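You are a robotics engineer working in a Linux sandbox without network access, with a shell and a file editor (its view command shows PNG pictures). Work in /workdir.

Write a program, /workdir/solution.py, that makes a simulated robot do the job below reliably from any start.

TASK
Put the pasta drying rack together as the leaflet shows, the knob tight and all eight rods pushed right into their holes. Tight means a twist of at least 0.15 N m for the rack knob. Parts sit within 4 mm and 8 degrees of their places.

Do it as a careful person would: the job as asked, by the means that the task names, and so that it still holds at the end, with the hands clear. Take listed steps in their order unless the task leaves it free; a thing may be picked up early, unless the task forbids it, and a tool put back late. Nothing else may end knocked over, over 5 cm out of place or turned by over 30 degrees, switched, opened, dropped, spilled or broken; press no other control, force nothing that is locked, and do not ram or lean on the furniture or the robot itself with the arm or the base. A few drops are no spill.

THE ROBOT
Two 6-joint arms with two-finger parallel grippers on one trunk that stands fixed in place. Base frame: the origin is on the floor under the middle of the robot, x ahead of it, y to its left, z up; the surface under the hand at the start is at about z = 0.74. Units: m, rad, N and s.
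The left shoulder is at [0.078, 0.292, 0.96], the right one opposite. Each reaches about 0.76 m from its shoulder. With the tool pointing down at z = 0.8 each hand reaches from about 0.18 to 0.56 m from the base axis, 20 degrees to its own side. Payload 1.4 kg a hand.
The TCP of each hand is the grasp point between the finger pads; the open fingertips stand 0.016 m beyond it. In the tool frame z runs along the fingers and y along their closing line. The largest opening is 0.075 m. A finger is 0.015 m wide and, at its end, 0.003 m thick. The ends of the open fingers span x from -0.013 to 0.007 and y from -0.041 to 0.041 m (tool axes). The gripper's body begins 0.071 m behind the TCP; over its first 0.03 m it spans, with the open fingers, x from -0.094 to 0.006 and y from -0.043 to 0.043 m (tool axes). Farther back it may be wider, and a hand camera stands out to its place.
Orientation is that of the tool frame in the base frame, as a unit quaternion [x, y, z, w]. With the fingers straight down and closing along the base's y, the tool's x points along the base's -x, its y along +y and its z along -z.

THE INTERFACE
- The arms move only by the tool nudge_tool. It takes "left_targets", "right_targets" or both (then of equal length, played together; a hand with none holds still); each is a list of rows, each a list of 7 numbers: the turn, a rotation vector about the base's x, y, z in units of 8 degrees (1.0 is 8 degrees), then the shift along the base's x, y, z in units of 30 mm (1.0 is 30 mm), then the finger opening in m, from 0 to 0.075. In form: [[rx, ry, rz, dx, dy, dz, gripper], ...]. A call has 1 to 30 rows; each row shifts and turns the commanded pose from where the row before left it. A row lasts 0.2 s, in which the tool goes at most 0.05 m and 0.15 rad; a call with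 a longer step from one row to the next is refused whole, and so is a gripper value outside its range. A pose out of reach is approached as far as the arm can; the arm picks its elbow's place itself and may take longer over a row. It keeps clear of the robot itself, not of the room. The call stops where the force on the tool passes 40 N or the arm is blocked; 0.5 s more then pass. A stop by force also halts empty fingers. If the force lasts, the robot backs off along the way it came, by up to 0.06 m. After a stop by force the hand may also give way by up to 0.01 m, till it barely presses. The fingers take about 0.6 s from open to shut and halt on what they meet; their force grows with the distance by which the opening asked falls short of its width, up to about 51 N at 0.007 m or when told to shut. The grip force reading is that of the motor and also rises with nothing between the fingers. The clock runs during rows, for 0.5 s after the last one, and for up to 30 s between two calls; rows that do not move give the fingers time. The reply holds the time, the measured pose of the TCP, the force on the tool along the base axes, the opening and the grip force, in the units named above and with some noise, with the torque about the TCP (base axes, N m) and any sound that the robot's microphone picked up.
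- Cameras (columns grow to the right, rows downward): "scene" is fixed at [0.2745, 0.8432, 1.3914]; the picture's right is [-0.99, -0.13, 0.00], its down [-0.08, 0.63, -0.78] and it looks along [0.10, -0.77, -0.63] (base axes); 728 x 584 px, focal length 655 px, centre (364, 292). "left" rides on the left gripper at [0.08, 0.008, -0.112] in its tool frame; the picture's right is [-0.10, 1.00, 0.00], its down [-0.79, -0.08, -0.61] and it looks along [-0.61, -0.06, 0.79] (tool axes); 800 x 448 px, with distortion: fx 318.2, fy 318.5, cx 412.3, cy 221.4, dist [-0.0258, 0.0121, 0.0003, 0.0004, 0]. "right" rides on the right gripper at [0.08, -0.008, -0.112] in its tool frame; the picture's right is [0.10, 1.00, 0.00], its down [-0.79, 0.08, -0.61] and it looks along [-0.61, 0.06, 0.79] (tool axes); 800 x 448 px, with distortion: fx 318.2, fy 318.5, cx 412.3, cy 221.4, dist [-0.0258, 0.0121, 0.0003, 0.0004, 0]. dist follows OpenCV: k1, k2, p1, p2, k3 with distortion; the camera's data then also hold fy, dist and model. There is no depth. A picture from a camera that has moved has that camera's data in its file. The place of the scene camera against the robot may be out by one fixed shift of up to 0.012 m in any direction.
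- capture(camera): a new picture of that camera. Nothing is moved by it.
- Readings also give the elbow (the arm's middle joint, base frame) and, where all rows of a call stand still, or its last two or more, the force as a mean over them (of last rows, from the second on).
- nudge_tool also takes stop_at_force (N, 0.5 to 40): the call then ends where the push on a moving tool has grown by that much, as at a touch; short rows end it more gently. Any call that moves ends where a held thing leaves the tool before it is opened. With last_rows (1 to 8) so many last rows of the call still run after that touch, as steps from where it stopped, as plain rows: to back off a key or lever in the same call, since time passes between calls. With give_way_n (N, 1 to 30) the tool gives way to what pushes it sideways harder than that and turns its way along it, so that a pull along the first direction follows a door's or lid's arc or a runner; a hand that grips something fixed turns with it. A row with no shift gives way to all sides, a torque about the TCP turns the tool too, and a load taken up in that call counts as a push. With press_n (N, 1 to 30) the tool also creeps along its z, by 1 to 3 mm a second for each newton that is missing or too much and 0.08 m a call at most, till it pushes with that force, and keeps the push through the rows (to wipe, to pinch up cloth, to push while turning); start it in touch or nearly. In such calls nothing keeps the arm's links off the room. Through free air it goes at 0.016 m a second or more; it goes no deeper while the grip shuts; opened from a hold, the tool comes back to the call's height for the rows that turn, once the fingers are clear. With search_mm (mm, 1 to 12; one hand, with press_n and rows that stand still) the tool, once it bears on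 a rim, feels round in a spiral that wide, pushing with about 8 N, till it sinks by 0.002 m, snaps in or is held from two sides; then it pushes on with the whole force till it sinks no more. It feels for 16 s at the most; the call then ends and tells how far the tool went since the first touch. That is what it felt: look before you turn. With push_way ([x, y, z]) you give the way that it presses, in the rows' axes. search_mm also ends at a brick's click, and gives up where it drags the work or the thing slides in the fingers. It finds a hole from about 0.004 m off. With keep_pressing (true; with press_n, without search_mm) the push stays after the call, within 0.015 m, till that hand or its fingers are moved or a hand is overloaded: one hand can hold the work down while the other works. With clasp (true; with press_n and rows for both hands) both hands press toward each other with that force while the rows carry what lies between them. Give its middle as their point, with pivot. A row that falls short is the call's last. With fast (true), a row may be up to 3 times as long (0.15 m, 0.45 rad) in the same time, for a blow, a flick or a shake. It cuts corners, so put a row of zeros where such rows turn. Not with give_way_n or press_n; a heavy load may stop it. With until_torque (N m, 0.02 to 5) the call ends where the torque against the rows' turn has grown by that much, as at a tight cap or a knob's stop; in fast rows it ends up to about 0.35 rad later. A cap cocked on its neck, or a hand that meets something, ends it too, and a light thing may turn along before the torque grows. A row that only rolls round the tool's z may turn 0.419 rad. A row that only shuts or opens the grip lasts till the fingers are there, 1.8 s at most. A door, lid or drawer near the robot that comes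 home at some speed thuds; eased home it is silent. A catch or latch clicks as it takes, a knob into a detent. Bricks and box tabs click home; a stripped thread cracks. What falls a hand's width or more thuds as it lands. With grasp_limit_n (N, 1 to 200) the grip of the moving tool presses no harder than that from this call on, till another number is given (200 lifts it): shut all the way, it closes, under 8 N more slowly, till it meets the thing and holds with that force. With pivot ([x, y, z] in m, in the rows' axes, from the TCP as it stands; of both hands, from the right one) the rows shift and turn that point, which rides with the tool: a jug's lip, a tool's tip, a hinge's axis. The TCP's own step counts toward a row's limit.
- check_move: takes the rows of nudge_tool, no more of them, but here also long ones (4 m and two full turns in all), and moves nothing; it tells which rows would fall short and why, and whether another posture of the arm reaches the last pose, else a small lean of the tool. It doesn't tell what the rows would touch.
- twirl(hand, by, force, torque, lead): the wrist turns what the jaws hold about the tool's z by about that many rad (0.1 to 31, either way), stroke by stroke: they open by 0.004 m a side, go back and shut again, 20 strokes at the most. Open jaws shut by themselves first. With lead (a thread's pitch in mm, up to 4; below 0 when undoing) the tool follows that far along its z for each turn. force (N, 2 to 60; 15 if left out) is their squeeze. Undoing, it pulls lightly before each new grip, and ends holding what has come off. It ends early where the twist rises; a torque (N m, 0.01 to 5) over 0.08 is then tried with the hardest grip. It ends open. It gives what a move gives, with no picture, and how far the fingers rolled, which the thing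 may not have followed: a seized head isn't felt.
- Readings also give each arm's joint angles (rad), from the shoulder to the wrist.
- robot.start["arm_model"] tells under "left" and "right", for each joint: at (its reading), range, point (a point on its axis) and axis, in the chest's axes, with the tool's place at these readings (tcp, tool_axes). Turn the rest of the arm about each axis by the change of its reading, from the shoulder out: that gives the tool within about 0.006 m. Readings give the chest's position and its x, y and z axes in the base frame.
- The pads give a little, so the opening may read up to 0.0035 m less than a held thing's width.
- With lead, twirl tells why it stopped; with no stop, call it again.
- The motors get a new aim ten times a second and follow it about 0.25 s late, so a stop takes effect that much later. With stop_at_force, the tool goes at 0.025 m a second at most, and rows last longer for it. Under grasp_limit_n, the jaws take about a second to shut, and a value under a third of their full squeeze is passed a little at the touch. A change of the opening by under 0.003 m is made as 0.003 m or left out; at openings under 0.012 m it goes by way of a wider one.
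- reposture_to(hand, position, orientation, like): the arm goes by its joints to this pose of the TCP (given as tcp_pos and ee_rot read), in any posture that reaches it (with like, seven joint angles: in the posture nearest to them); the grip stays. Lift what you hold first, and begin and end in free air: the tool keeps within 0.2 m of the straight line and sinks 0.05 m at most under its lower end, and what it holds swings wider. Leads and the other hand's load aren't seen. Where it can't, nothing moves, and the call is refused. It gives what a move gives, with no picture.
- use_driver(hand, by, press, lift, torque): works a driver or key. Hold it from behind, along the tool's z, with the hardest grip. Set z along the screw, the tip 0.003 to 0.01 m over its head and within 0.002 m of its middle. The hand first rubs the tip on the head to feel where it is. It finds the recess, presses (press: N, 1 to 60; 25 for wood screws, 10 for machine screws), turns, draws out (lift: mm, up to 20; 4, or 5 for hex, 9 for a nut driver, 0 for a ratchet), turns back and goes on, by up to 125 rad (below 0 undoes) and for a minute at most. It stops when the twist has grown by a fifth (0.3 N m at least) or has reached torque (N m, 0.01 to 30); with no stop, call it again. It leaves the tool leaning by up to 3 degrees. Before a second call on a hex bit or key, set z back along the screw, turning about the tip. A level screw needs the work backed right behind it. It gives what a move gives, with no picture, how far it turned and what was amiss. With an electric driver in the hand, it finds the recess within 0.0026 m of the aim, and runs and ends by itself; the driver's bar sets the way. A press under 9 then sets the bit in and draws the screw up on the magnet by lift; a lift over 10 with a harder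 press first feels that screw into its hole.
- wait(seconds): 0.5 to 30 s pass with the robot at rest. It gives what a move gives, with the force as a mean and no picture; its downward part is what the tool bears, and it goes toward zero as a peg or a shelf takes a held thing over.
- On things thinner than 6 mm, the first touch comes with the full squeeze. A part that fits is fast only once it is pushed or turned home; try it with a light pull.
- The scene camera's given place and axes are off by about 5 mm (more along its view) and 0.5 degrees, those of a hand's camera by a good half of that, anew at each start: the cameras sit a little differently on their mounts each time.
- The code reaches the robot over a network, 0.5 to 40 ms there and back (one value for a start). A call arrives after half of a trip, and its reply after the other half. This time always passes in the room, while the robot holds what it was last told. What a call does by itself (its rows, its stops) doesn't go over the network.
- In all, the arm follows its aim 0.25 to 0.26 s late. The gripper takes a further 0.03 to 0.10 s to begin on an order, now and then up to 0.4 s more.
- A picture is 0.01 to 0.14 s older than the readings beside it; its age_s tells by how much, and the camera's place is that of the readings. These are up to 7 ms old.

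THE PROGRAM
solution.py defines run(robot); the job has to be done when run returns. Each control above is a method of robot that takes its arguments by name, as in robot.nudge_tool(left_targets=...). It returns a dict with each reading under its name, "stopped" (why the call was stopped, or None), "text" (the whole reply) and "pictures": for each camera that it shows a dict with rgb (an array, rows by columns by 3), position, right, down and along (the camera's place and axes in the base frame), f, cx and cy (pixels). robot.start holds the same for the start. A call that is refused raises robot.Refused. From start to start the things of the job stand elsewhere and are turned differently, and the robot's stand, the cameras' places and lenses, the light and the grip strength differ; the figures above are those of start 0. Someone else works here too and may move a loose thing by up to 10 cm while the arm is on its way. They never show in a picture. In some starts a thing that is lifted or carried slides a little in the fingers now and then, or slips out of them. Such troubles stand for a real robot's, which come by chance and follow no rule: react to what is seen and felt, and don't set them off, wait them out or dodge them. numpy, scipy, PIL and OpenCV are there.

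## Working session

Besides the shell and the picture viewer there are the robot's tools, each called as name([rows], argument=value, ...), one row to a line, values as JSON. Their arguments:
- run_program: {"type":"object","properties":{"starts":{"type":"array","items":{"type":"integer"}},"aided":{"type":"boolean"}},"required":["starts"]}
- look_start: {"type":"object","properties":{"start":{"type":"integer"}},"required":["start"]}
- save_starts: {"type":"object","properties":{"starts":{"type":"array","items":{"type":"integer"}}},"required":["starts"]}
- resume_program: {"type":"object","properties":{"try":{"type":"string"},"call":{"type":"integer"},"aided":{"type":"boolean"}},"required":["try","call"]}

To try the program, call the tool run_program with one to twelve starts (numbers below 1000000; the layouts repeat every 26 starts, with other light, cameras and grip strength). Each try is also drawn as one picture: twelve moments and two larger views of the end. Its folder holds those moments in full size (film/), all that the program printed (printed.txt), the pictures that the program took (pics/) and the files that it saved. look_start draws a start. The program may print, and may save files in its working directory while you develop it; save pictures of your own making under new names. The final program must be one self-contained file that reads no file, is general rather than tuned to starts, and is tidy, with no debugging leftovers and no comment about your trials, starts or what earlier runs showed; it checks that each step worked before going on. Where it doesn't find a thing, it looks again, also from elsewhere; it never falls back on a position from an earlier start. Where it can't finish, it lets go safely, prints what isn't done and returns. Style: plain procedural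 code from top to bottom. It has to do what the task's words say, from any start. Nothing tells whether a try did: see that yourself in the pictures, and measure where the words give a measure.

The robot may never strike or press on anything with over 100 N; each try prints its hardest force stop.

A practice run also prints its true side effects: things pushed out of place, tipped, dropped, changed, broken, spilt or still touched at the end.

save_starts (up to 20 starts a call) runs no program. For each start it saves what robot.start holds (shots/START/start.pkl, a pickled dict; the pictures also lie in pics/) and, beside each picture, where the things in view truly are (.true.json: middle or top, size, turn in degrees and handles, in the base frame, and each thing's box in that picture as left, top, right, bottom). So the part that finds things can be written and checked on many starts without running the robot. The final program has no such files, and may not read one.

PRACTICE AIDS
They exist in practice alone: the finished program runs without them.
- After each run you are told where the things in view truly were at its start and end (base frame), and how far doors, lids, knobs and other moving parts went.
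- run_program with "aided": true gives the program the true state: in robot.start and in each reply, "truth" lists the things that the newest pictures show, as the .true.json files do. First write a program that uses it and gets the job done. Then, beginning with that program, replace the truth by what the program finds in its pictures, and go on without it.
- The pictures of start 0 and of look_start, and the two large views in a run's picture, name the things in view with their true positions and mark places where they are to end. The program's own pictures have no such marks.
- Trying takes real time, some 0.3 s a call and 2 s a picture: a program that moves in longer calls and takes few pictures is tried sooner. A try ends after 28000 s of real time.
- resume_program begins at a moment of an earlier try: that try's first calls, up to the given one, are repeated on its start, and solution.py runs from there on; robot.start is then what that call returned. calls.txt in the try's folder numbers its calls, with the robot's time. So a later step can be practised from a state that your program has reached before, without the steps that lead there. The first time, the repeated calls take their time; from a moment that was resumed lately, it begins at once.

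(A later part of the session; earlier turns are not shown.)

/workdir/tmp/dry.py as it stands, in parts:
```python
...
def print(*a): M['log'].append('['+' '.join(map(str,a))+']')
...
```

```bash
cd /workdir; cat src/handling.py
```

```text
# ---------------------------------------------------------------- choosing how to hold a part and where to put it

STACK = [LOWER, UPPER, POST, RED, SPACER, GREEN, KNOB]
WIDTH = {LOWER: 0.04, UPPER: 0.04, POST: 0.026, RED: 0.0586, GREEN: 0.0586, SPACER: 0.028, KNOB: 0.031, **dict.fromkeys(RODS, 0.01)}
SEAT = {UPPER: (LOWER, pose(R=rz(np.pi / 2))), POST: (UPPER, pose([0, 0, 0.014 - POST_SHOULDER])),
        RED: (POST, pose([0, 0, POST_COLLAR + 0.012])), SPACER: (POST, pose([0, 0, POST_COLLAR + 0.041])),
        GREEN: (POST, pose([0, 0, POST_COLLAR + 0.07], rz(np.pi / 4))), KNOB: (POST, pose([0, 0, POST_COLLAR + 0.098]))}
HOVER = {LOWER: 0.035, UPPER: 0.034, POST: 0.046, RED: 0.111, SPACER: 0.087, GREEN: 0.053, KNOB: 0.029}
LIFT = 0.035 * UP
FOOT_RADIUS, HOLE_DEPTH, DIP = 0.122, 0.019, 0.007


@lru_cache(maxsize=None)
def symmetries(name):
    """The turns after which a part looks the same."""
    count = 2 if name in (LOWER, UPPER) else 36 if name in RODS + [KNOB] else 4
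    turns = rz(2 * np.pi * np.arange(count) / count)
    return pose(R=np.vstack([turns, turns @ rx(np.pi)]) if name in RODS + [RED, SPACER, GREEN] else turns)


def nearest_turn(name, T):
    """Of the poses in which a part looks as it does in T, the one nearest to how it lies."""
    poses, R = T @ symmetries(name), where(name)[:3, :3]
    T = poses[(poses[:, :3, :3] * R).sum((1, 2)).argmax()]
    return T @ pose(R=rz(yaw_of(T[:3, :3].T @ R))) if name in RODS + [KNOB] else T


def approach_opening(name):
    return min(OPEN, WIDTH[name] + 0.02)


@lru_cache(maxsize=None)
def grasps(name):
    """The tool's poses in a part's frame at which the part can be held, and their costs.

    A spot gives a point on the part as it lies, how far the TCP stays short of it, the tool's heading and a cost."""
    height, R = lying(name)[0][:2]
    if name in (LOWER, UPPER):
        spots = [(-0.042, 0, 0, 0, 0), (0.042, 0, 0, 0, 0), (-0.065, 0, 0, 0, 1), (-0.085, -0.002, 0.004, 0, 3)]
        leans, best = range(-14, 57, 7), 21
    elif name == POST:
        spots = [(x, 0, 0, heading, abs(x) * 12) for x in (-0.06, -0.03, -0.012, 0.005, 0.022) for heading in (0, np.pi)]
        leans, best = range(-30, 51, 5), -10
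    elif name in RODS:
        spots = [(-0.023, 0, 0.008, 0, 0), (-0.023, 0, 0.011, 0, 0.4), (-0.023, 0.002, 0.013, 0, 1.5)]
        leans, best = range(0, 56, 5), 20
    else:
        x, z = {SPACER: (-0.006, 0.006), KNOB: (0, 0.005)}.get(name, (-0.018, 0.003))
        spots = [(0, 0.003 * (name == KNOB), 0, 0, 0), (0.6 * x, 0.6 * z, 0.006, 0, 0.6), (x, z, 0.011, 0, 2)]
        leans, best = [*range(-50, -8, 14), *range(-8, 61, 4), *range(70, 150, 10)], 44
    found, balls = [], hand_balls(approach_opening(name))
    for (x, z, short, heading, cost), lean in product(spots, np.radians(leans)):
        G = backed(pose([x, 0, z], tool_axes(heading, lean)), short)
        tip = G[2, 3] - 0.016 * np.cos(lean) - 0.006 * abs(np.sin(lean))
        G = pose(R=R.T) @ shifted(G, max(0.0035 - height - tip, 0) * UP)
        if (box_distance(apply(G, balls[:, :3]), part_boxes(name, np.eye(4))) - balls[:, 3]).min() > 0.002:
            found.append((G, cost + min(((np.degrees(lean) - best) / (14 if name in RODS else 30)) ** 2, 5)))
    return tuple(np.array(column) for column in zip(*found))


def hold_costs(hand, opening, T, way, boxes, lenient=False):
    """The cost of holding something at each of the tool's poses: the hand comes or goes along its fingers, and moves with it along a way."""
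    costs = np.full(T.shape[:-2], np.inf)
    usable = (T[..., 2, 2] < 0.4) & (solve_arm(hand, T)[1] > -0.25)
    if usable.any():
        T = T[usable]
        Q, room = joints_for(hand, np.stack([T, backed(T, 0.025), backed(T, 0.055), shifted(T, way / 2), shifted(T, way)], 1))
        room, gap = room.min(1), np.full(len(T), -1.0)
        inside = room > (0.018 if lenient else 0.035)
        if inside.any():
            gap[inside] = gaps(hand, Q[inside], opening, boxes).min(1)
        strain = 0.006 / np.maximum(room, 0.03) ** 2 + 0.3 * (Q[:, 0, 4] - np.pi / 2) ** 2 + 1.5 * T[:, 2, 1] ** 2
        costs[usable] = np.where(gap > (-0.002 if lenient else 0.001), strain + 400 * np.maximum(0.003 - gap, 0), np.inf)
    return costs


def grasp_costs(hand, name, poses, way, boxes, among=slice(None)):
    """For each grasp, the least cost of holding a part at one of the poses, and that pose."""
    costs = hold_costs(hand, approach_opening(name), poses[:, None] @ grasps(name)[0][among], way, boxes)
    return costs.min(0), poses[costs.argmin(0)]


def pick_costs(hand, name, boxes):
    """For each grasp, the cost of taking a part from where it lies, and its pose for that. Setbacks make the choice vary."""
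    costs, poses = grasp_costs(hand, name, where(name) @ symmetries(name), way_out(name), boxes)
    return costs + grasps(name)[1] + WORLD["chance"].uniform(0, 0.7 * WORLD["failures"], len(costs)), poses


def can_take(name, boxes):
    return any(np.isfinite(pick_costs(hand, name, boxes)[0]).any() for hand in SIDE)


def loose():
    """The parts that lie about."""
    return [name for name in known() if not THINGS[name]["parent"] and name not in WORLD["rack"]]


def seat(name):
    """The pose in which a part belongs: on the part under it or, before that one is in place, over the site."""
    if name == LOWER:
        return WORLD["site"]
    under, T = SEAT[name]
    return (where(under) if under in WORLD["rack"] else seat(under)) @ T


def hole_pose(hole, depth):
    """The pose of a rod whose tip is so deep in a hole; a hole is a hub and the number of its side."""
    hub, side = hole
    return where(hub) @ pose(R=rz(side * np.pi / 2)) @ pose([HUB_HALF - depth + ROD_HALF, 0, 0], ry(-np.pi / 2))


def way_out(name):
    """The straight move that takes a part clear of what it lies on or sits in."""
    T = where(name)
    if name in SEAT and WORLD["rack"]:
        off = T[:3, 3] - seat(name)[:3, 3]
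        if np.hypot(off[0], off[1]) < 0.015 and abs(T[2, 2]) > 0.9:
            return max(HOVER[name] - off[2], 0.005) * UP
    if name in RODS and RED in WORLD["rack"] and T[2, 3] > TABLE + 0.12:
        off = (T[:3, 3] - where(RED)[:3, 3]) * [1, 1, 0]
        return np.clip(0.12 - np.linalg.norm(off), 0.005, 0.04) * unit(off)
    return LIFT


def spot_job(name, T):
    """A job names a part's goals, the way back from them, what stands about, and the hands that may do it."""
    return {"goals": T @ symmetries(name), "way": LIFT, "boxes": obstacles([name]), "hands": list(SIDE)}


def rod_job(name, hand, skip=()):
    """The job of taking a rod to the hand's next hole; the hand keeps to its side of the rack."""
    T = hole_pose(WORLD["pair"][hand], HOLE_DEPTH)
    middle = pose(where(RED)[:3, 3] + 0.2 * UP, T[:3, :3]), np.array([0.25, 0.12, 0.022])
    return {"goals": T @ symmetries(name)[:36], "way": -0.044 * T[:3, 2], "boxes": obstacles([name, *skip]) + [middle], "hands": [hand]}


def job_of(name, skip=()):
    """The job of taking a part to where it belongs, among the things as they will stand by then."""
    if name in RODS:
        hands = [hand for hand, rod in WORLD["chosen"].items() if rod == name]
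        return rod_job(name, hands[0], skip) if hands else dict(spot_job(name, where(name)), hands=[])
    before = [part for part in STACK[:STACK.index(name)] if part not in WORLD["rack"]]
    boxes = obstacles([name, *before, *skip]) + [box for part in before for box in part_boxes(part, seat(part))]
    return {"goals": seat(name) @ symmetries(name), "way": HOVER[name] * UP, "boxes": boxes, "hands": list(SIDE)}


def goal_costs(hand, name, job):
    return grasp_costs(hand, name, job["goals"], job["way"], job["boxes"])[0]


def tool_for(name, T):
    """The tool's pose at which the part that it holds lies at T."""
    return T @ inv(THINGS[name]["T"])


def held_cost(name, job):
    """The cost of taking a part to a goal as it is held, and that goal. Where the fingertips would touch down first, it is let go a little early."""
    for early in (0, 0.008) if job["way"][2] > 0.01 else (0,):
        tools = shifted(tool_for(name, job["goals"]), early * UP)
        costs = hold_costs(carrier(name), approach_opening(name), tools, job["way"], job["boxes"], True) + 600 * early
        if np.isfinite(costs).any():
            break
    return costs.min() if carrier(name) in job["hands"] else np.inf, job["goals"][costs.argmin()]


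def plan_transfer(name, job):
    """The best way to take a part from where it lies to a goal: the cost, the hand, the grasp and the part's pose for it."""
    plans = []
    for hand in job["hands"]:
        costs, poses = pick_costs(hand, name, job["boxes"])
        costs = costs + goal_costs(hand, name, job)
        plans.append((costs.min(), hand, grasps(name)[0][costs.argmin()], poses[costs.argmin()]))
    return min(plans, key=lambda plan: plan[0])


def foot_boxes(count=2):
    """The foot at its site, as a cross or, with more bars, as the circle in which it turns."""
    return [box for k in range(count) for box in part_boxes(LOWER, WORLD["site"] @ pose(R=rz(k * np.pi / count)))]


def clearance(name, poses, boxes):
    """How far a part at each of the poses would be from the boxes."""
    balls = SHAPES[name]["balls"]
    return (box_distance(balls[:, :3] @ poses[..., :3, :3].swapaxes(-1, -2) + poses[..., None, :3, 3], boxes) - balls[:, 3]).min(-1)


def free_places(name, keep_off):
    """Poses in which a part could be put down clear of everything and of the rack's site, each with a cost, the best first."""
    edge, low, high = WORLD["table"]
    ways = lying(name)[name in RODS:] if name in RODS or abs(where(name)[2, 2]) < 0.8 else lying(name)[:1]
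    chance, places = WORLD["chance"], []
    for number, (height, R, length, _, period) in enumerate(ways):
        spots = chance.uniform([max(edge + 0.03, 0.24), low, TABLE + height], [0.68, high, TABLE + height], (5000, 3))
        yaws = chance.uniform(0, period, len(spots))
        poses = pose(spots, rz(yaws) @ R)
        gap = clearance(name, poses, obstacles([name]) + foot_boxes(12 if name in RODS else 2) + keep_off)
        reach = length * np.abs(rz(yaws)[:, :2, 0])
        beyond = np.maximum(edge + reach[:, 0] - spots[:, 0], np.maximum(low - spots[:, 1], spots[:, 1] - high) + reach[:, 1])
        costs = 2 * np.linalg.norm(spots - where(name)[:3, 3], axis=1) + 40 * np.maximum(0.04 - gap, 0) + 30 * np.maximum(beyond + 0.02, 0)
        places += [(costs[i] + 0.5 * number, poses[i]) for i in np.flatnonzero((gap > 0.014) & (beyond < 0.025))]
    return sorted(places, key=lambda place: place[0])


def plan_detour(name, job, keep_off=()):
    """The cost and the pose of a place on the table to which a part can be taken, and from which it can best be taken on to a goal."""
    def leg(T, ends, boxes):
        least = np.inf
        for hand, costs in ends.items():
            among = [i for i in np.argsort(costs)[:16] if np.isfinite(costs[i])]
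            if among:
                least = min(least, (grasp_costs(hand, name, T @ symmetries(name), LIFT, boxes, among)[0] + costs[among]).min())
        return least

    boxes = obstacles([name])
    firsts = {hand: pick_costs(hand, name, boxes)[0] for hand in SIDE if not carrier(name)}
    lasts = {hand: np.minimum(goal_costs(hand, name, job), 15) + grasps(name)[1] for hand in job["hands"]}
    floor = min([costs.min() for costs in firsts.values()], default=0.0)
    best, places = (np.inf, None), free_places(name, list(keep_off))
    for cost, T in places[:60] + places[60::max(1, len(places) // 300)]:
        if cost + floor < best[0] - 0.7:
            cost += min(leg(T, lasts, job["boxes"]), 20)
            if cost + floor < best[0]:
                cost += leg(T, firsts, boxes) if firsts else held_cost(name, spot_job(name, T))[0]
                best = min(best, (cost, T), key=lambda option: option[0])
    return best


def dipping_poses(point, turns):
    """The tool's poses in which the shut fingertips' lowest spot is at a point, for those turns that let the fingers rise steeply from there."""
    balls = hand_balls(0.0)
    centres = balls[:, :3] @ turns.swapaxes(1, 2)
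    bottoms = centres[..., 2] - balls[:, 3]
    tips = centres[np.arange(len(turns)), bottoms.argmin(1)] - balls[0, 3] * UP
    return pose(point - tips, turns)[bottoms[:, balls[:, 2] < -0.01].min(1) > bottoms.min(1) + DIP]


def drawing_holds(name, ahead, back):
    """The holds by which a far part can be drawn back along a direction: a pinch, a fingertip behind it or a fingertip in its hole.

    Each gives the tool's poses, the opening, how far the tool sinks on the way, and a cost. The spacer tips over when drawn by its hole."""
    T, light, holds = where(name), name in (SPACER, KNOB), []
    top = np.append(T[:2, 3], 2 * T[2, 3] - TABLE)
    heading, lean, roll = np.radians(list(product((0, 20, -20, 40, -40), range(30, 71, 4), (0, 30, -30, 50, -50, 68, -68)))).T
    turns = tool_axes(ahead + heading, lean, roll)
    holed = name in (RED, GREEN, SPACER) and abs(T[2, 2]) > 0.9
    if holed:
        holds.append((dipping_poses(top - DIP * UP, turns), 0.0, 0.016 * light, 16 * light))
    for x in (-0.06, 0.06) if name in (LOWER, UPPER) else (0,) if light or not holed else ():
        line = apply(T, [x, 0, 0]) - np.arange(0.01, 0.045, 0.002)[:, None] * back
        for point in line[box_distance(line, part_boxes(name, T)) > 0.007][:1]:
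            holds.append((dipping_poses(np.append(point[:2], top[2] - DIP), turns), 0.0, 0.0, 8 * light))
    heading, lean = np.radians(list(product(range(-24, 25, 8), range(40, 71, 3)))).T
    turns = tool_axes(ahead + heading, lean)
    square = np.abs(turns[:, :, 1] @ T[:3, :3]).max(1) > 0.98
    for short in (0.008, 0.012, 0.016, 0.023) if light else ():
        poses = backed(pose(top - 0.012 * UP, turns), short)
        holds.append((poses[square & (name == SPACER) | (short < 0.02)], 0.06, 0.0, 250 * (short - 0.008)))
    return holds


def plan_drawing(name):
    """How a part that lies too far off to be taken can be drawn in: the cost, the hand, the tool's pose in the part's frame, its opening and the way."""
    T, boxes, plans = where(name), obstacles([name]), [(np.inf,)]
    for hand, angle in product(SIDE, np.radians((0, 25, -25, 50, -50))):
        ahead = bearing(hand, T[:3, 3])
        back = -rz(ahead + angle)[:, 0]
        for (tools, opening, sink, extra), length in product(drawing_holds(name, ahead, back), (0.1, 0.07, 0.04)):
            way = length * back - sink * UP
            room = clearance(name, np.array([shifted(T, f * length * back) for f in (0.5, 1)]), boxes).min()
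            costs = hold_costs(hand, opening, tools, way, boxes) + 2 * tools[:, 2, 2] + WORLD["chance"].uniform(0, 0.7 * WORLD["failures"], len(tools))
            if room > 0 and length > 4 * sink and np.isfinite(costs).any():
                cost = costs.min() + extra + 200 * max(0.012 - room, 0) + 25 * (0.1 - length * np.cos(angle))
                plans.append((cost, hand, inv(T) @ tools[costs.argmin()], opening, way))
    return min(plans, key=lambda plan: plan[0])


def in_the_way(name):
    """The nearest loose part without which a part could be taken, or drawn in, and brought to its goal."""
    for other in sorted(set(loose()) - {name}, key=lambda other: clearance(other, where(other), part_boxes(name, where(name))))[:5]:
        job, thing = job_of(name, [other]), THINGS.pop(other)
        free = (any(np.isfinite(goal_costs(hand, name, job)).any() for hand in SIDE)
                and (can_take(name, obstacles([name])) or np.isfinite(plan_drawing(name)[0])))
        THINGS[other] = thing
        if free and can_take(other, obstacles([other])):
            return other
    raise Setback("no hand can get at the %s" % name)


# ---------------------------------------------------------------- taking, carrying and putting down

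def confirm(hand, name):
    """Measures a part from close by."""
    loosen(name, [0.002, 0.002, 0, 0, 0, 0.02])
    score = look(hand, [name])[0]
    if score < AGREES:
        if name in loose() or score < ABSENT and name in RODS + [KNOB]:
            forget(name)
        raise Setback("the %s is not where it was" % name)


def reach_for(hand, name, G, opening):
    """Brings the tool along its fingers to the pose G in a part's frame, after a look at the part."""
    ARMS[hand]["opening"] = opening
    travel(hand, backed(where(name) @ G, 0.055))
    confirm(hand, name)
    T = where(name) @ G
    go_straight(hand, backed(T, 0.02))
    go_straight(hand, T, 0.25)
    settle({hand: (T, np.zeros(3), allowing(0.0015, 0.0015, 0.02))})


def take_hold(hand, name, G):
    reach_for(hand, name, G, approach_opening(name))
    grip(hand, 0.0)
    if abs(ARMS[hand]["width"] - WIDTH[name] + 0.001) > 0.004:
        raise Setback("the fingers have missed the %s" % name)


def take_over(hand, name):
    """From now on a part moves with the hand, whose fingers have squared it."""
    hand_over(name, hand)
    loosen(name, [0.001, 0.002, 0.001, 0.02, 0.02, 0.03], tool_pose(hand))


def pick(name, job):
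    """Takes a part in the way that suits a job best, and lifts it clear."""
    _, hand, G, T = plan_transfer(name, job)
    stand_back(OTHER[hand])
    relabel(name, T)
    way = way_out(name)
    take_hold(hand, name, G)
    take_over(hand, name)
    go_straight(hand, shifted(tool_pose(hand), way), 0.4, way[2] == LIFT[2])
    check_hold(name)


def slipped_out(name):
    return ARMS[carrier(name)]["width"] < 0.5 * WIDTH[name]


def check_hold(name, others=()):
    """Measures how a part lies in the fingers, along with other things; returns how well those agree with the picture."""
    hand = carrier(name)
    if slipped_out(name):
        forget(name)
        raise Setback("the %s has slipped out of the fingers" % name)
    loosen(name, [0.001, 0.0002, 0.001, 0.003, 0.01, 0.003], tool_pose(hand))
    pic = picture(hand)
    scores = compare(pic, [name, *others])
    if scores[0] < 0.75 and search_in_hand(pic, name, scores[0]):
        scores = compare(pic, [name, *others])
    return scores[1:]


def search_in_hand(pic, name, score):
    """Looks for a part that may have slid or turned between the finger pads; tells whether a clearly better pose was found."""
    tool, options = tool_pose(pic["camera"]), []
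    for x, z, angle in [(0, 0, a) for a in (0, 0.15, -0.15, 0.3, -0.3)] + [(0.006, 0, 0), (-0.006, 0, 0), (0, 0.006, 0)]:
        guess = tool @ pose([x, 0, z], ry(angle)) @ THINGS[name]["T"]
        agreed, T = try_place(pic, name, guess, [0.004, 0.0004, 0.004, 0.004, 0.07, 0.004], tool)
        options.append((agreed - 0.4 * np.linalg.norm(step_between(where(name), T)[3:]), T))
    best, T = max(options, key=lambda option: option[0])
    found = best > max(score + 0.12, AGREES)
    if found:
        THINGS[name]["T"] = inv(tool) @ T
        loosen(name, [0.002, 0.0002, 0.002, 0.003, 0.03, 0.003], tool)
    return found


def carry(name, job, others=()):
    """Takes a held part to the start of the way to its goal and checks the hold; returns the goal."""
    goal = held_cost(name, job)[1]
    travel(carrier(name), tool_for(name, shifted(goal, job["way"])))
    check_hold(name, others)
    if np.isinf(held_cost(name, dict(job, goals=goal[None]))[0]):
        raise Setback("the %s has slid too far in the fingers" % name)
    return goal


def let_go(name, parent=None):
    hand = carrier(name)
    grip(hand, approach_opening(name))
    hand_over(name, parent)
    back_off([hand], 0.055)


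def set_down(name, T):
    """Puts a held part down on the table."""
    hand = carrier(name)
    stand_back(OTHER[hand])
    goal = carry(name, spot_job(name, T))
    go_straight(hand, tool_for(name, shifted(goal, 0.008 * UP)), 0.4)
    go_straight(hand, tool_for(name, shifted(goal, -0.001 * UP)), 0.2, False)
    let_go(name)
    put(name, goal, [0.005, 0.005, 0.0005 if name in RODS else 1e-4, 0.001, 0.001, 0.03])
    confirm(hand, name)


def move_aside(name, keep_off=()):
    """Puts a part where it is out of the way and well placed for its turn."""
    T = plan_detour(name, job_of(name), keep_off)[1]
    if T is None:
        raise Setback("there is no place to put the %s down" % name)
    move_to(name, T)


def move_to(name, T):
    if not carrier(name):
        pick(name, spot_job(name, T))
    if np.isfinite(held_cost(name, spot_job(name, T))[0]):
        set_down(name, T)


def draw_in(name, hand, G, opening, way):
    """Draws a part along the table with the fingertips, which pinch it if they come open."""
    stand_back(OTHER[hand])
    push = {hand: np.array([0, 0, 0 if opening or name in (SPACER, KNOB) else -2.0, 0, 0, 0])}
    reach_for(hand, name, G if opening else pose((DIP + 0.004) * where(name)[2, :3]) @ G, opening)
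    start = where(name)
    if opening:
        grip(hand, 0.0)
    else:
        follow({hand: straight_rows(hand, start @ G, 0.1)}, False, push)
    forget(name)
    follow({hand: straight_rows(hand, shifted(start @ G, way), 0.2)}, False, push)
    if opening:
        grip(hand, opening)
    else:
        go_straight(hand, shifted(start @ G, way * [1, 1, 0] + 0.025 * UP), 0.2, False)
    back_off([hand], 0.07)
    search_missing(picture(hand), True)
    if name in THINGS and np.linalg.norm((where(name) - start)[:3, 3]) < 0.012:
        raise Setback("the %s has not come along" % name)


def make_way(name):
    """Draws in a part that cannot be taken where it lies, or moves another one that hinders it."""
    cost, *drawing = (np.inf,) if can_take(name, obstacles([name])) or name in RODS + [POST] else plan_drawing(name)
    if np.isfinite(cost):
        draw_in(name, *drawing)
    else:
        move_aside(in_the_way(name), part_boxes(name, where(name), 0.06) + part_boxes(name, job_of(name)["goals"][0], 0.05))


def fetch(name):
    """Does one step towards having a part in a hand that can take it to its goal."""
    job = job_of(name)
    if carrier(name):
        return move_aside(name)
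    direct = plan_transfer(name, job)[0]
    cost, T = plan_detour(name, job) if direct > 5 else (np.inf, None)
    if min(direct, cost) > 40 or not any(np.isfinite(goal_costs(hand, name, job)).any() for hand in job["hands"]):
        make_way(name)
    elif cost + 2 < direct:
        move_to(name, T)
    else:
        pick(name, job)


def ready(name):
    """Whether a part is in a hand that can take it to its goal."""
    return bool(carrier(name)) and np.isfinite(held_cost(name, job_of(name))[0])
```

```bash
cd /workdir; python3 - <<'E'
import cv2,glob
fs=['runs/047_start28/ov/355_left.jpg','runs/047_start28/ov/348_left.jpg','runs/047_start51/ov/336_left.jpg']
print(glob.glob('runs/047_start51/ov/336*'),glob.glob('runs/047_start26/ov/442*'),glob.glob('runs/047_start50/ov/375*'))
E
ls runs/047_start28/pics | tail -30; cat tmp/lib.py; cat src/vision.py
```

```text
['runs/047_start51/ov/336_left.jpg'] ['runs/047_start26/ov/442_right.jpg'] ['runs/047_start50/ov/375_left.jpg']
399_left.json
399_left.png
400_left.json
400_left.png
401_right.json
401_right.png
402_scene.json
402_scene.png
404_left.json
404_left.png
405_left.json
405_left.png
406_right.json
406_right.png
407_scene.json
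407_scene.png
409_left.json
409_left.png
410_left.json
410_left.png
411_right.json
411_right.png
412_scene.json
412_scene.png
414_left.json
414_left.png
415_left.json
415_left.png
416_right.json
416_right.png
import pickle,json,time,sys,types
for f in ('head','kin','shapes','vision','belief','finding','motion','looking','handling'): exec(compile(open(f'/workdir/src/{f}.py').read(),f,'exec'))
np.set_printoptions(precision=3,suppress=True,linewidth=200)
def true_pose(t):
    y=np.radians(t['yaw'])
    if t['name']=='rack post': R=rz(y)@rx(-np.pi/2)
    elif t['name']=='drying rod': R=rz(y)@ry(np.pi/2)
    else: R=rz(y)
    return pose(t['centre'],R)
def draw(pic,Ss,sc=1):
    im=cv2.resize(pic['rgb'],None,fx=sc,fy=sc,interpolation=cv2.INTER_CUBIC)
    for S in Ss:
        for i,(u,v) in enumerate(S['uv']):
            cv2.circle(im,(int(round(((u+.5)*sc-.5)*4)),int(round(((v+.5)*sc-.5)*4))),3,(0,255,255),-1,cv2.LINE_AA,2)
    return im
def save(f,im): cv2.imwrite('/workdir/tmp/'+f,im[...,::-1])
def load_truth(s):
    st=pickle.load(open(f'/workdir/shots/{s}/start.pkl','rb'));begin(types.SimpleNamespace(start=st))
    TR={}
    for c in('scene','left','right'):
        for t in json.load(open(f'/workdir/shots/{s}/pics/000_{c}.true.json'))['things']: TR[(t['name'],tuple(t['centre']))]=t
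    for t in TR.values():
        if t['name'] in SHAPES: enter(t['name'],true_pose(t))
    for side in (1,-1):
        rods=[t for t in TR.values() if t['name']=='drying rod' and t['centre'][1]*side>0]
        assert len(rods)==4
        rest=pose([*np.mean([t['centre'] for t in rods],0)[:2],TABLE],rz(np.radians(rods[0]['yaw'])))
        for rod,o in zip(RODS[4*len(WORLD['rests']):],ROD_ROW): enter(rod,rest@pose([0,o,ROD_ON_REST],ry(np.pi/2)))
        WORLD['rests'].append(rest)
    return st,TR
def load_ck(path):
    arms,things,world,start=pickle.load(open(path,'rb'))
    ARMS.update(arms);THINGS.clear();THINGS.update(things);WORLD.update(world);WORLD['robot']=types.SimpleNamespace(start=start)
def load_pic(f):
    p=json.load(open(f+'.json')); p['rgb']=cv2.imread(f+'.png')[...,::-1].copy()
    return develop(p,f.split('_')[-1])
def free_fit(p,camera,C0=None,doubt=(.006,.02)):
    """true camera pose for a picture with things fixed"""
    saved=snapshot(); P=WORLD['P']; 
    if C0 is not None:
        M=inv(ARMS[camera]['mount'])@inv(tool_pose(camera))@C0
        e=ARMS[camera]['errors'].copy(); e[MOUNT]=np.concatenate([M[:3,3],turn_vector(M)]); ARMS[camera]['errors']=e
    pic=develop(p,camera); i=np.arange(SIZE)[SLOT[camera]][MOUNT]
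    for k in range(2):
        WORLD['P']=np.zeros((SIZE,SIZE)); WORLD['P'][i,i]=np.array([doubt[0]]*3+[doubt[1]]*3)**2
        sc,_=fit_picture(pic,[n for n in THINGS if n in SHAPES and n not in RODS])
    C=camera_state(pic)[0]; restore(saved); WORLD['P']=P
    return C,sc
def pic_of(run,call):
    import glob
    caps=[int(l.split()[0]) for l in open('/workdir/runs/%s/calls.txt'%run) if l.strip().endswith('capture')]
    files=[f for f in sorted(glob.glob('/workdir/runs/%s/pics/*.png'%run),key=lambda f:int(f.split('/')[-1].split('_')[0])) if '/000_' not in f]
    return load_pic(files[caps.index(call)-len(caps)][:-4])


# ---------------------------------------------------------------- pictures

def project(pic, X):
    """Pixels of points given in the camera's frame."""
    k1, k2, p1, p2, k3 = pic.get("dist", np.zeros(5))
    z = np.maximum(X[..., 2], 0.01)
    x, y = X[..., 0] / z, X[..., 1] / z
    r2 = np.minimum(x * x + y * y, 4.0)
    k = 1 + r2 * (k1 + r2 * (k2 + r2 * k3))
    return np.stack([pic["cx"] + pic["f"] * (x * k + 2 * p1 * x * y + p2 * (r2 + 2 * x * x)),
                     pic["cy"] + pic.get("fy", pic["f"]) * (y * k + p1 * (r2 + 2 * y * y) + 2 * p2 * x * y)], -1)


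def stated_pose(pic):
    u, _, v = np.linalg.svd(np.array([pic["right"], pic["down"], pic["along"]]).T)
    return pose(pic["position"], u @ v)


def in_frame(pic, P, uv, border=5):
    h, w = pic["rgb"].shape[:2]
    return (P[..., 2] > 0.03) & (uv[..., 0] > border) & (uv[..., 0] < w - 1 - border) & (uv[..., 1] > border) & (uv[..., 1] < h - 1 - border)


def lookup(image, uv):
    return cv2.remap(image, uv.astype(np.float32), None, cv2.INTER_LINEAR, borderMode=cv2.BORDER_REPLICATE)


def ramp(x, zero, one):
    return np.clip((x - zero) / (one - zero), 0, 1)


def tints(rgb):
    """Per pixel: red against blue, green against both, and lightness, all as logarithms."""
    L = np.log(cv2.GaussianBlur(rgb.astype(np.float32), (0, 0), 0.8) + 4)
    return np.dstack([L[..., 0] - L[..., 2], L[..., 1] - (L[..., 0] + L[..., 2]) / 2, L.mean(2)])


def colour_maps(tint):
    """How much each pixel looks like each material, from its tint relative to the table's.

    The loose maps also take in what lies in shade, in glare or in the light thrown back by a coloured neighbour."""
    u, v, light = tint[..., 0], tint[..., 1], tint[..., 2]
    warm = ramp(u, 0.25, 0.45) * ramp(v, -0.22, -0.12) * ramp(v, 0.3, 0.2)
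    pale = ramp(u, 0.04, 0.12) * ramp(u, 0.48, 0.38) * ramp(np.abs(v), 0.12, 0.06)
    maps = {"red": ramp(v, -0.15, -0.3) * ramp(u, 0.4, 0.6),
            "green": ramp(v, 0.18, 0.35) * ramp(u, 0.5, 0.3),
            "wood": warm * ramp(v, -0.01, 0.035) * ramp(light, -1.1, -0.6),
            "brown": warm * ramp(v, 0.06, 0.02) * ramp(light, 0.2, -0.2),
            "white": pale * ramp(light, -0.5, -0.2),
            "table": ramp(np.abs(u), 0.14, 0.07) * ramp(np.abs(v), 0.1, 0.05) * ramp(np.abs(light), 0.9, 0.6),
            "loose red": ramp(v, -0.07, -0.18) * ramp(u, 0.25, 0.45),
            "loose green": ramp(v, 0.08, 0.18) * ramp(u, 0.45, 0.28),
            "loose wood": warm * ramp(v, -0.01, 0.035) * ramp(light, -2.3, -1.7),
            "loose brown": ramp(u, 0.2, 0.4) * ramp(v, -0.16, -0.08) * ramp(v, 0.22, 0.14) * ramp(light, 0.15, -0.25),
            "loose white": pale * ramp(light, -0.7, -0.3)}
    return {name: m.astype(np.float32) for name, m in maps.items()}


def outline(shape, eye):
    """The edge samples that face an eye in the shape's frame: point, tangent, way out, and whether on the silhouette."""
    E = shape["edges"]
    sight = eye - E[:, :3]
    sight /= np.linalg.norm(sight, axis=1, keepdims=True)
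    facing = np.column_stack([(sight * E[:, 6:9]).sum(1), (sight * E[:, 9:12]).sum(1)])
    keep = facing.max(1) > 0.12
    X, tangent, out, rim = E[keep, :3], E[keep, 3:6], (E[:, 6:9] + E[:, 9:12])[keep], facing[keep].min(1) < 0.06
    r, z, nr, nz = shape["lathe"].T
    c = (r + nz / nr * (z - eye[2])) / (np.hypot(eye[0], eye[1]) + 1e-9)
    ok = np.abs(c) < 0.95
    for s in (-1, 1) if ok.any() else ():
        a = np.arctan2(eye[1], eye[0]) + s * np.arccos(c[ok])
        P = np.column_stack([r[ok] * np.cos(a), r[ok] * np.sin(a), z[ok]])
        normal = np.column_stack([nr[ok] * np.cos(a), nr[ok] * np.sin(a), nz[ok]])
        along = np.cross(normal, eye - P)
        X, out, rim = np.vstack([X, P]), np.vstack([out, normal]), np.concatenate([rim, np.ones(len(P), bool)])
        tangent = np.vstack([tangent, along / np.linalg.norm(along, axis=1, keepdims=True)])
    return X, tangent, out, rim


def behind_solids(P, solids, grow):
    """Which points are hidden by convex bodies, all in the camera's frame."""
    slope = solids[:, :, :3] @ P.T
    t = (grow - solids[:, :, 3:]) / np.where(np.abs(slope) < 1e-9, 1e-9, slope)
    enter = np.where(slope <= -1e-9, t, 0).max(1)
    leave = np.where(slope > -1e-9, t, 1).min(1)
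    return (np.maximum(enter, 0) < np.minimum(leave, 1)).any(0)


def behind_balls(P, balls):
    reach = np.linalg.norm(P, axis=1) + 1e-9
    along = balls[:, :3] @ P.T / reach
    aside = (balls[:, :3] ** 2).sum(1)[:, None] - along ** 2
    return ((aside < balls[:, 3:] ** 2) & (along > 0.01) & (along < reach)).any(0)


def edge_samples(pic, shape, T, solids, balls):
    """The visible edge samples of a shape whose pose in the camera's frame is T."""
    X, tangent, out, rim = outline(shape, inv(T)[:3, 3])
    P = apply(T, X)
    uv = project(pic, P)
    along = project(pic, P + 1e-3 * tangent @ T[:3, :3].T) - uv
    size = np.linalg.norm(along, axis=1) + 1e-9
    keep = in_frame(pic, P, uv) & (size * P[:, 2] > 2e-4 * pic["f"])
    keep[keep] = ~behind_solids(P[keep], shape["solids"] @ inv(T), -2e-4)
    keep[keep] = ~(behind_solids(P[keep], solids, 0.001) | behind_balls(P[keep], balls))
    normal = np.column_stack([along[:, 1], -along[:, 0]]) / size[:, None]
    outward = ((project(pic, P + 1e-3 * out @ T[:3, :3].T) - uv) * normal).sum(1)
    normal[outward < 0] *= -1
    return {"X": X[keep], "uv": uv[keep], "normal": normal[keep], "rim": rim[keep], "weight": np.minimum(1, 0.7 * size[keep])}


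def find_edges(pic, colour, S, reach):
    """Adds to each sample the four likeliest edges along its normal: their offsets and merits."""
    count = len(S["uv"])
    k = np.arange(-reach - 4, reach + 4.1, 0.5)
    along = np.column_stack([-S["normal"][:, 1], S["normal"][:, 0]])
    at = S["uv"][:, None, None] + k[:, None] * S["normal"][:, None, None] + np.arange(-2, 3)[:, None, None] * along[:, None, None]
    at = at.reshape(count * 5, len(k), 2).astype(np.float32)
    profile = cv2.remap(pic["smooth"], at, None, cv2.INTER_CUBIC, borderMode=cv2.BORDER_REPLICATE).reshape(count, 5, -1, 3).mean(1)
    likeness = lookup(pic["maps"]["loose " + colour], at).reshape(count, 5, -1).mean(1)
    slope = np.pad(np.linalg.norm(profile[:, 2:] - profile[:, :-2], axis=2), ((0, 0), (1, 1)))
    mid, before, after = slope[:, 8:-8], slope[:, 7:-9], slope[:, 9:-7]
    inside, outside = np.maximum(likeness[:, 3:-13], likeness[:, 5:-11]), likeness[:, 14:-2]
    as_rim = (0.05 + 0.95 * inside) * (1 - 0.5 * outside)
    as_crease = 0.05 + 0.55 * np.minimum(1, 2 * np.minimum(inside, outside) + 0.5 * np.maximum(inside, outside))
    merit = ((mid > before) & (mid >= after)) * mid ** 2 / (mid ** 2 + 25) * np.where(S["rim"][:, None], as_rim, as_crease)
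    offset = k[8:-8] + 0.25 * (after - before) / np.maximum(2 * mid - before - after, 1e-6) + 0.15 * S["rim"][:, None]
    best = np.argsort(-merit, 1)[:, :4]
    S["offset"], S["merit"] = np.take_along_axis(offset, best, 1), np.take_along_axis(merit, best, 1)


def edge_rows(pic, S, T):
    """How far each sample lies along its normal under the pose T, and how that changes with a twist of the shape."""
    P = apply(T, S["X"])
    uv = project(pic, P)
    g = np.column_stack([((project(pic, P + 1e-5 * T[:3, i]) - uv) * S["normal"]).sum(1) for i in range(3)]) / 1e-5
    return ((uv - S["uv"]) * S["normal"]).sum(1), np.hstack([g, np.cross(S["X"], g)])


def match_edges(S, now, spread):
    """For each sample, the way to its edge and the trust in that."""
    gap = S["offset"] - now[:, None]
    w = S["merit"] * np.exp(-0.5 * (gap / np.reshape(spread, (-1, 1))) ** 2)
    total = w.sum(1)
    return (w * gap).sum(1) / np.maximum(total, 1e-9), np.minimum(total, 1) * total / (total + 0.05)
```

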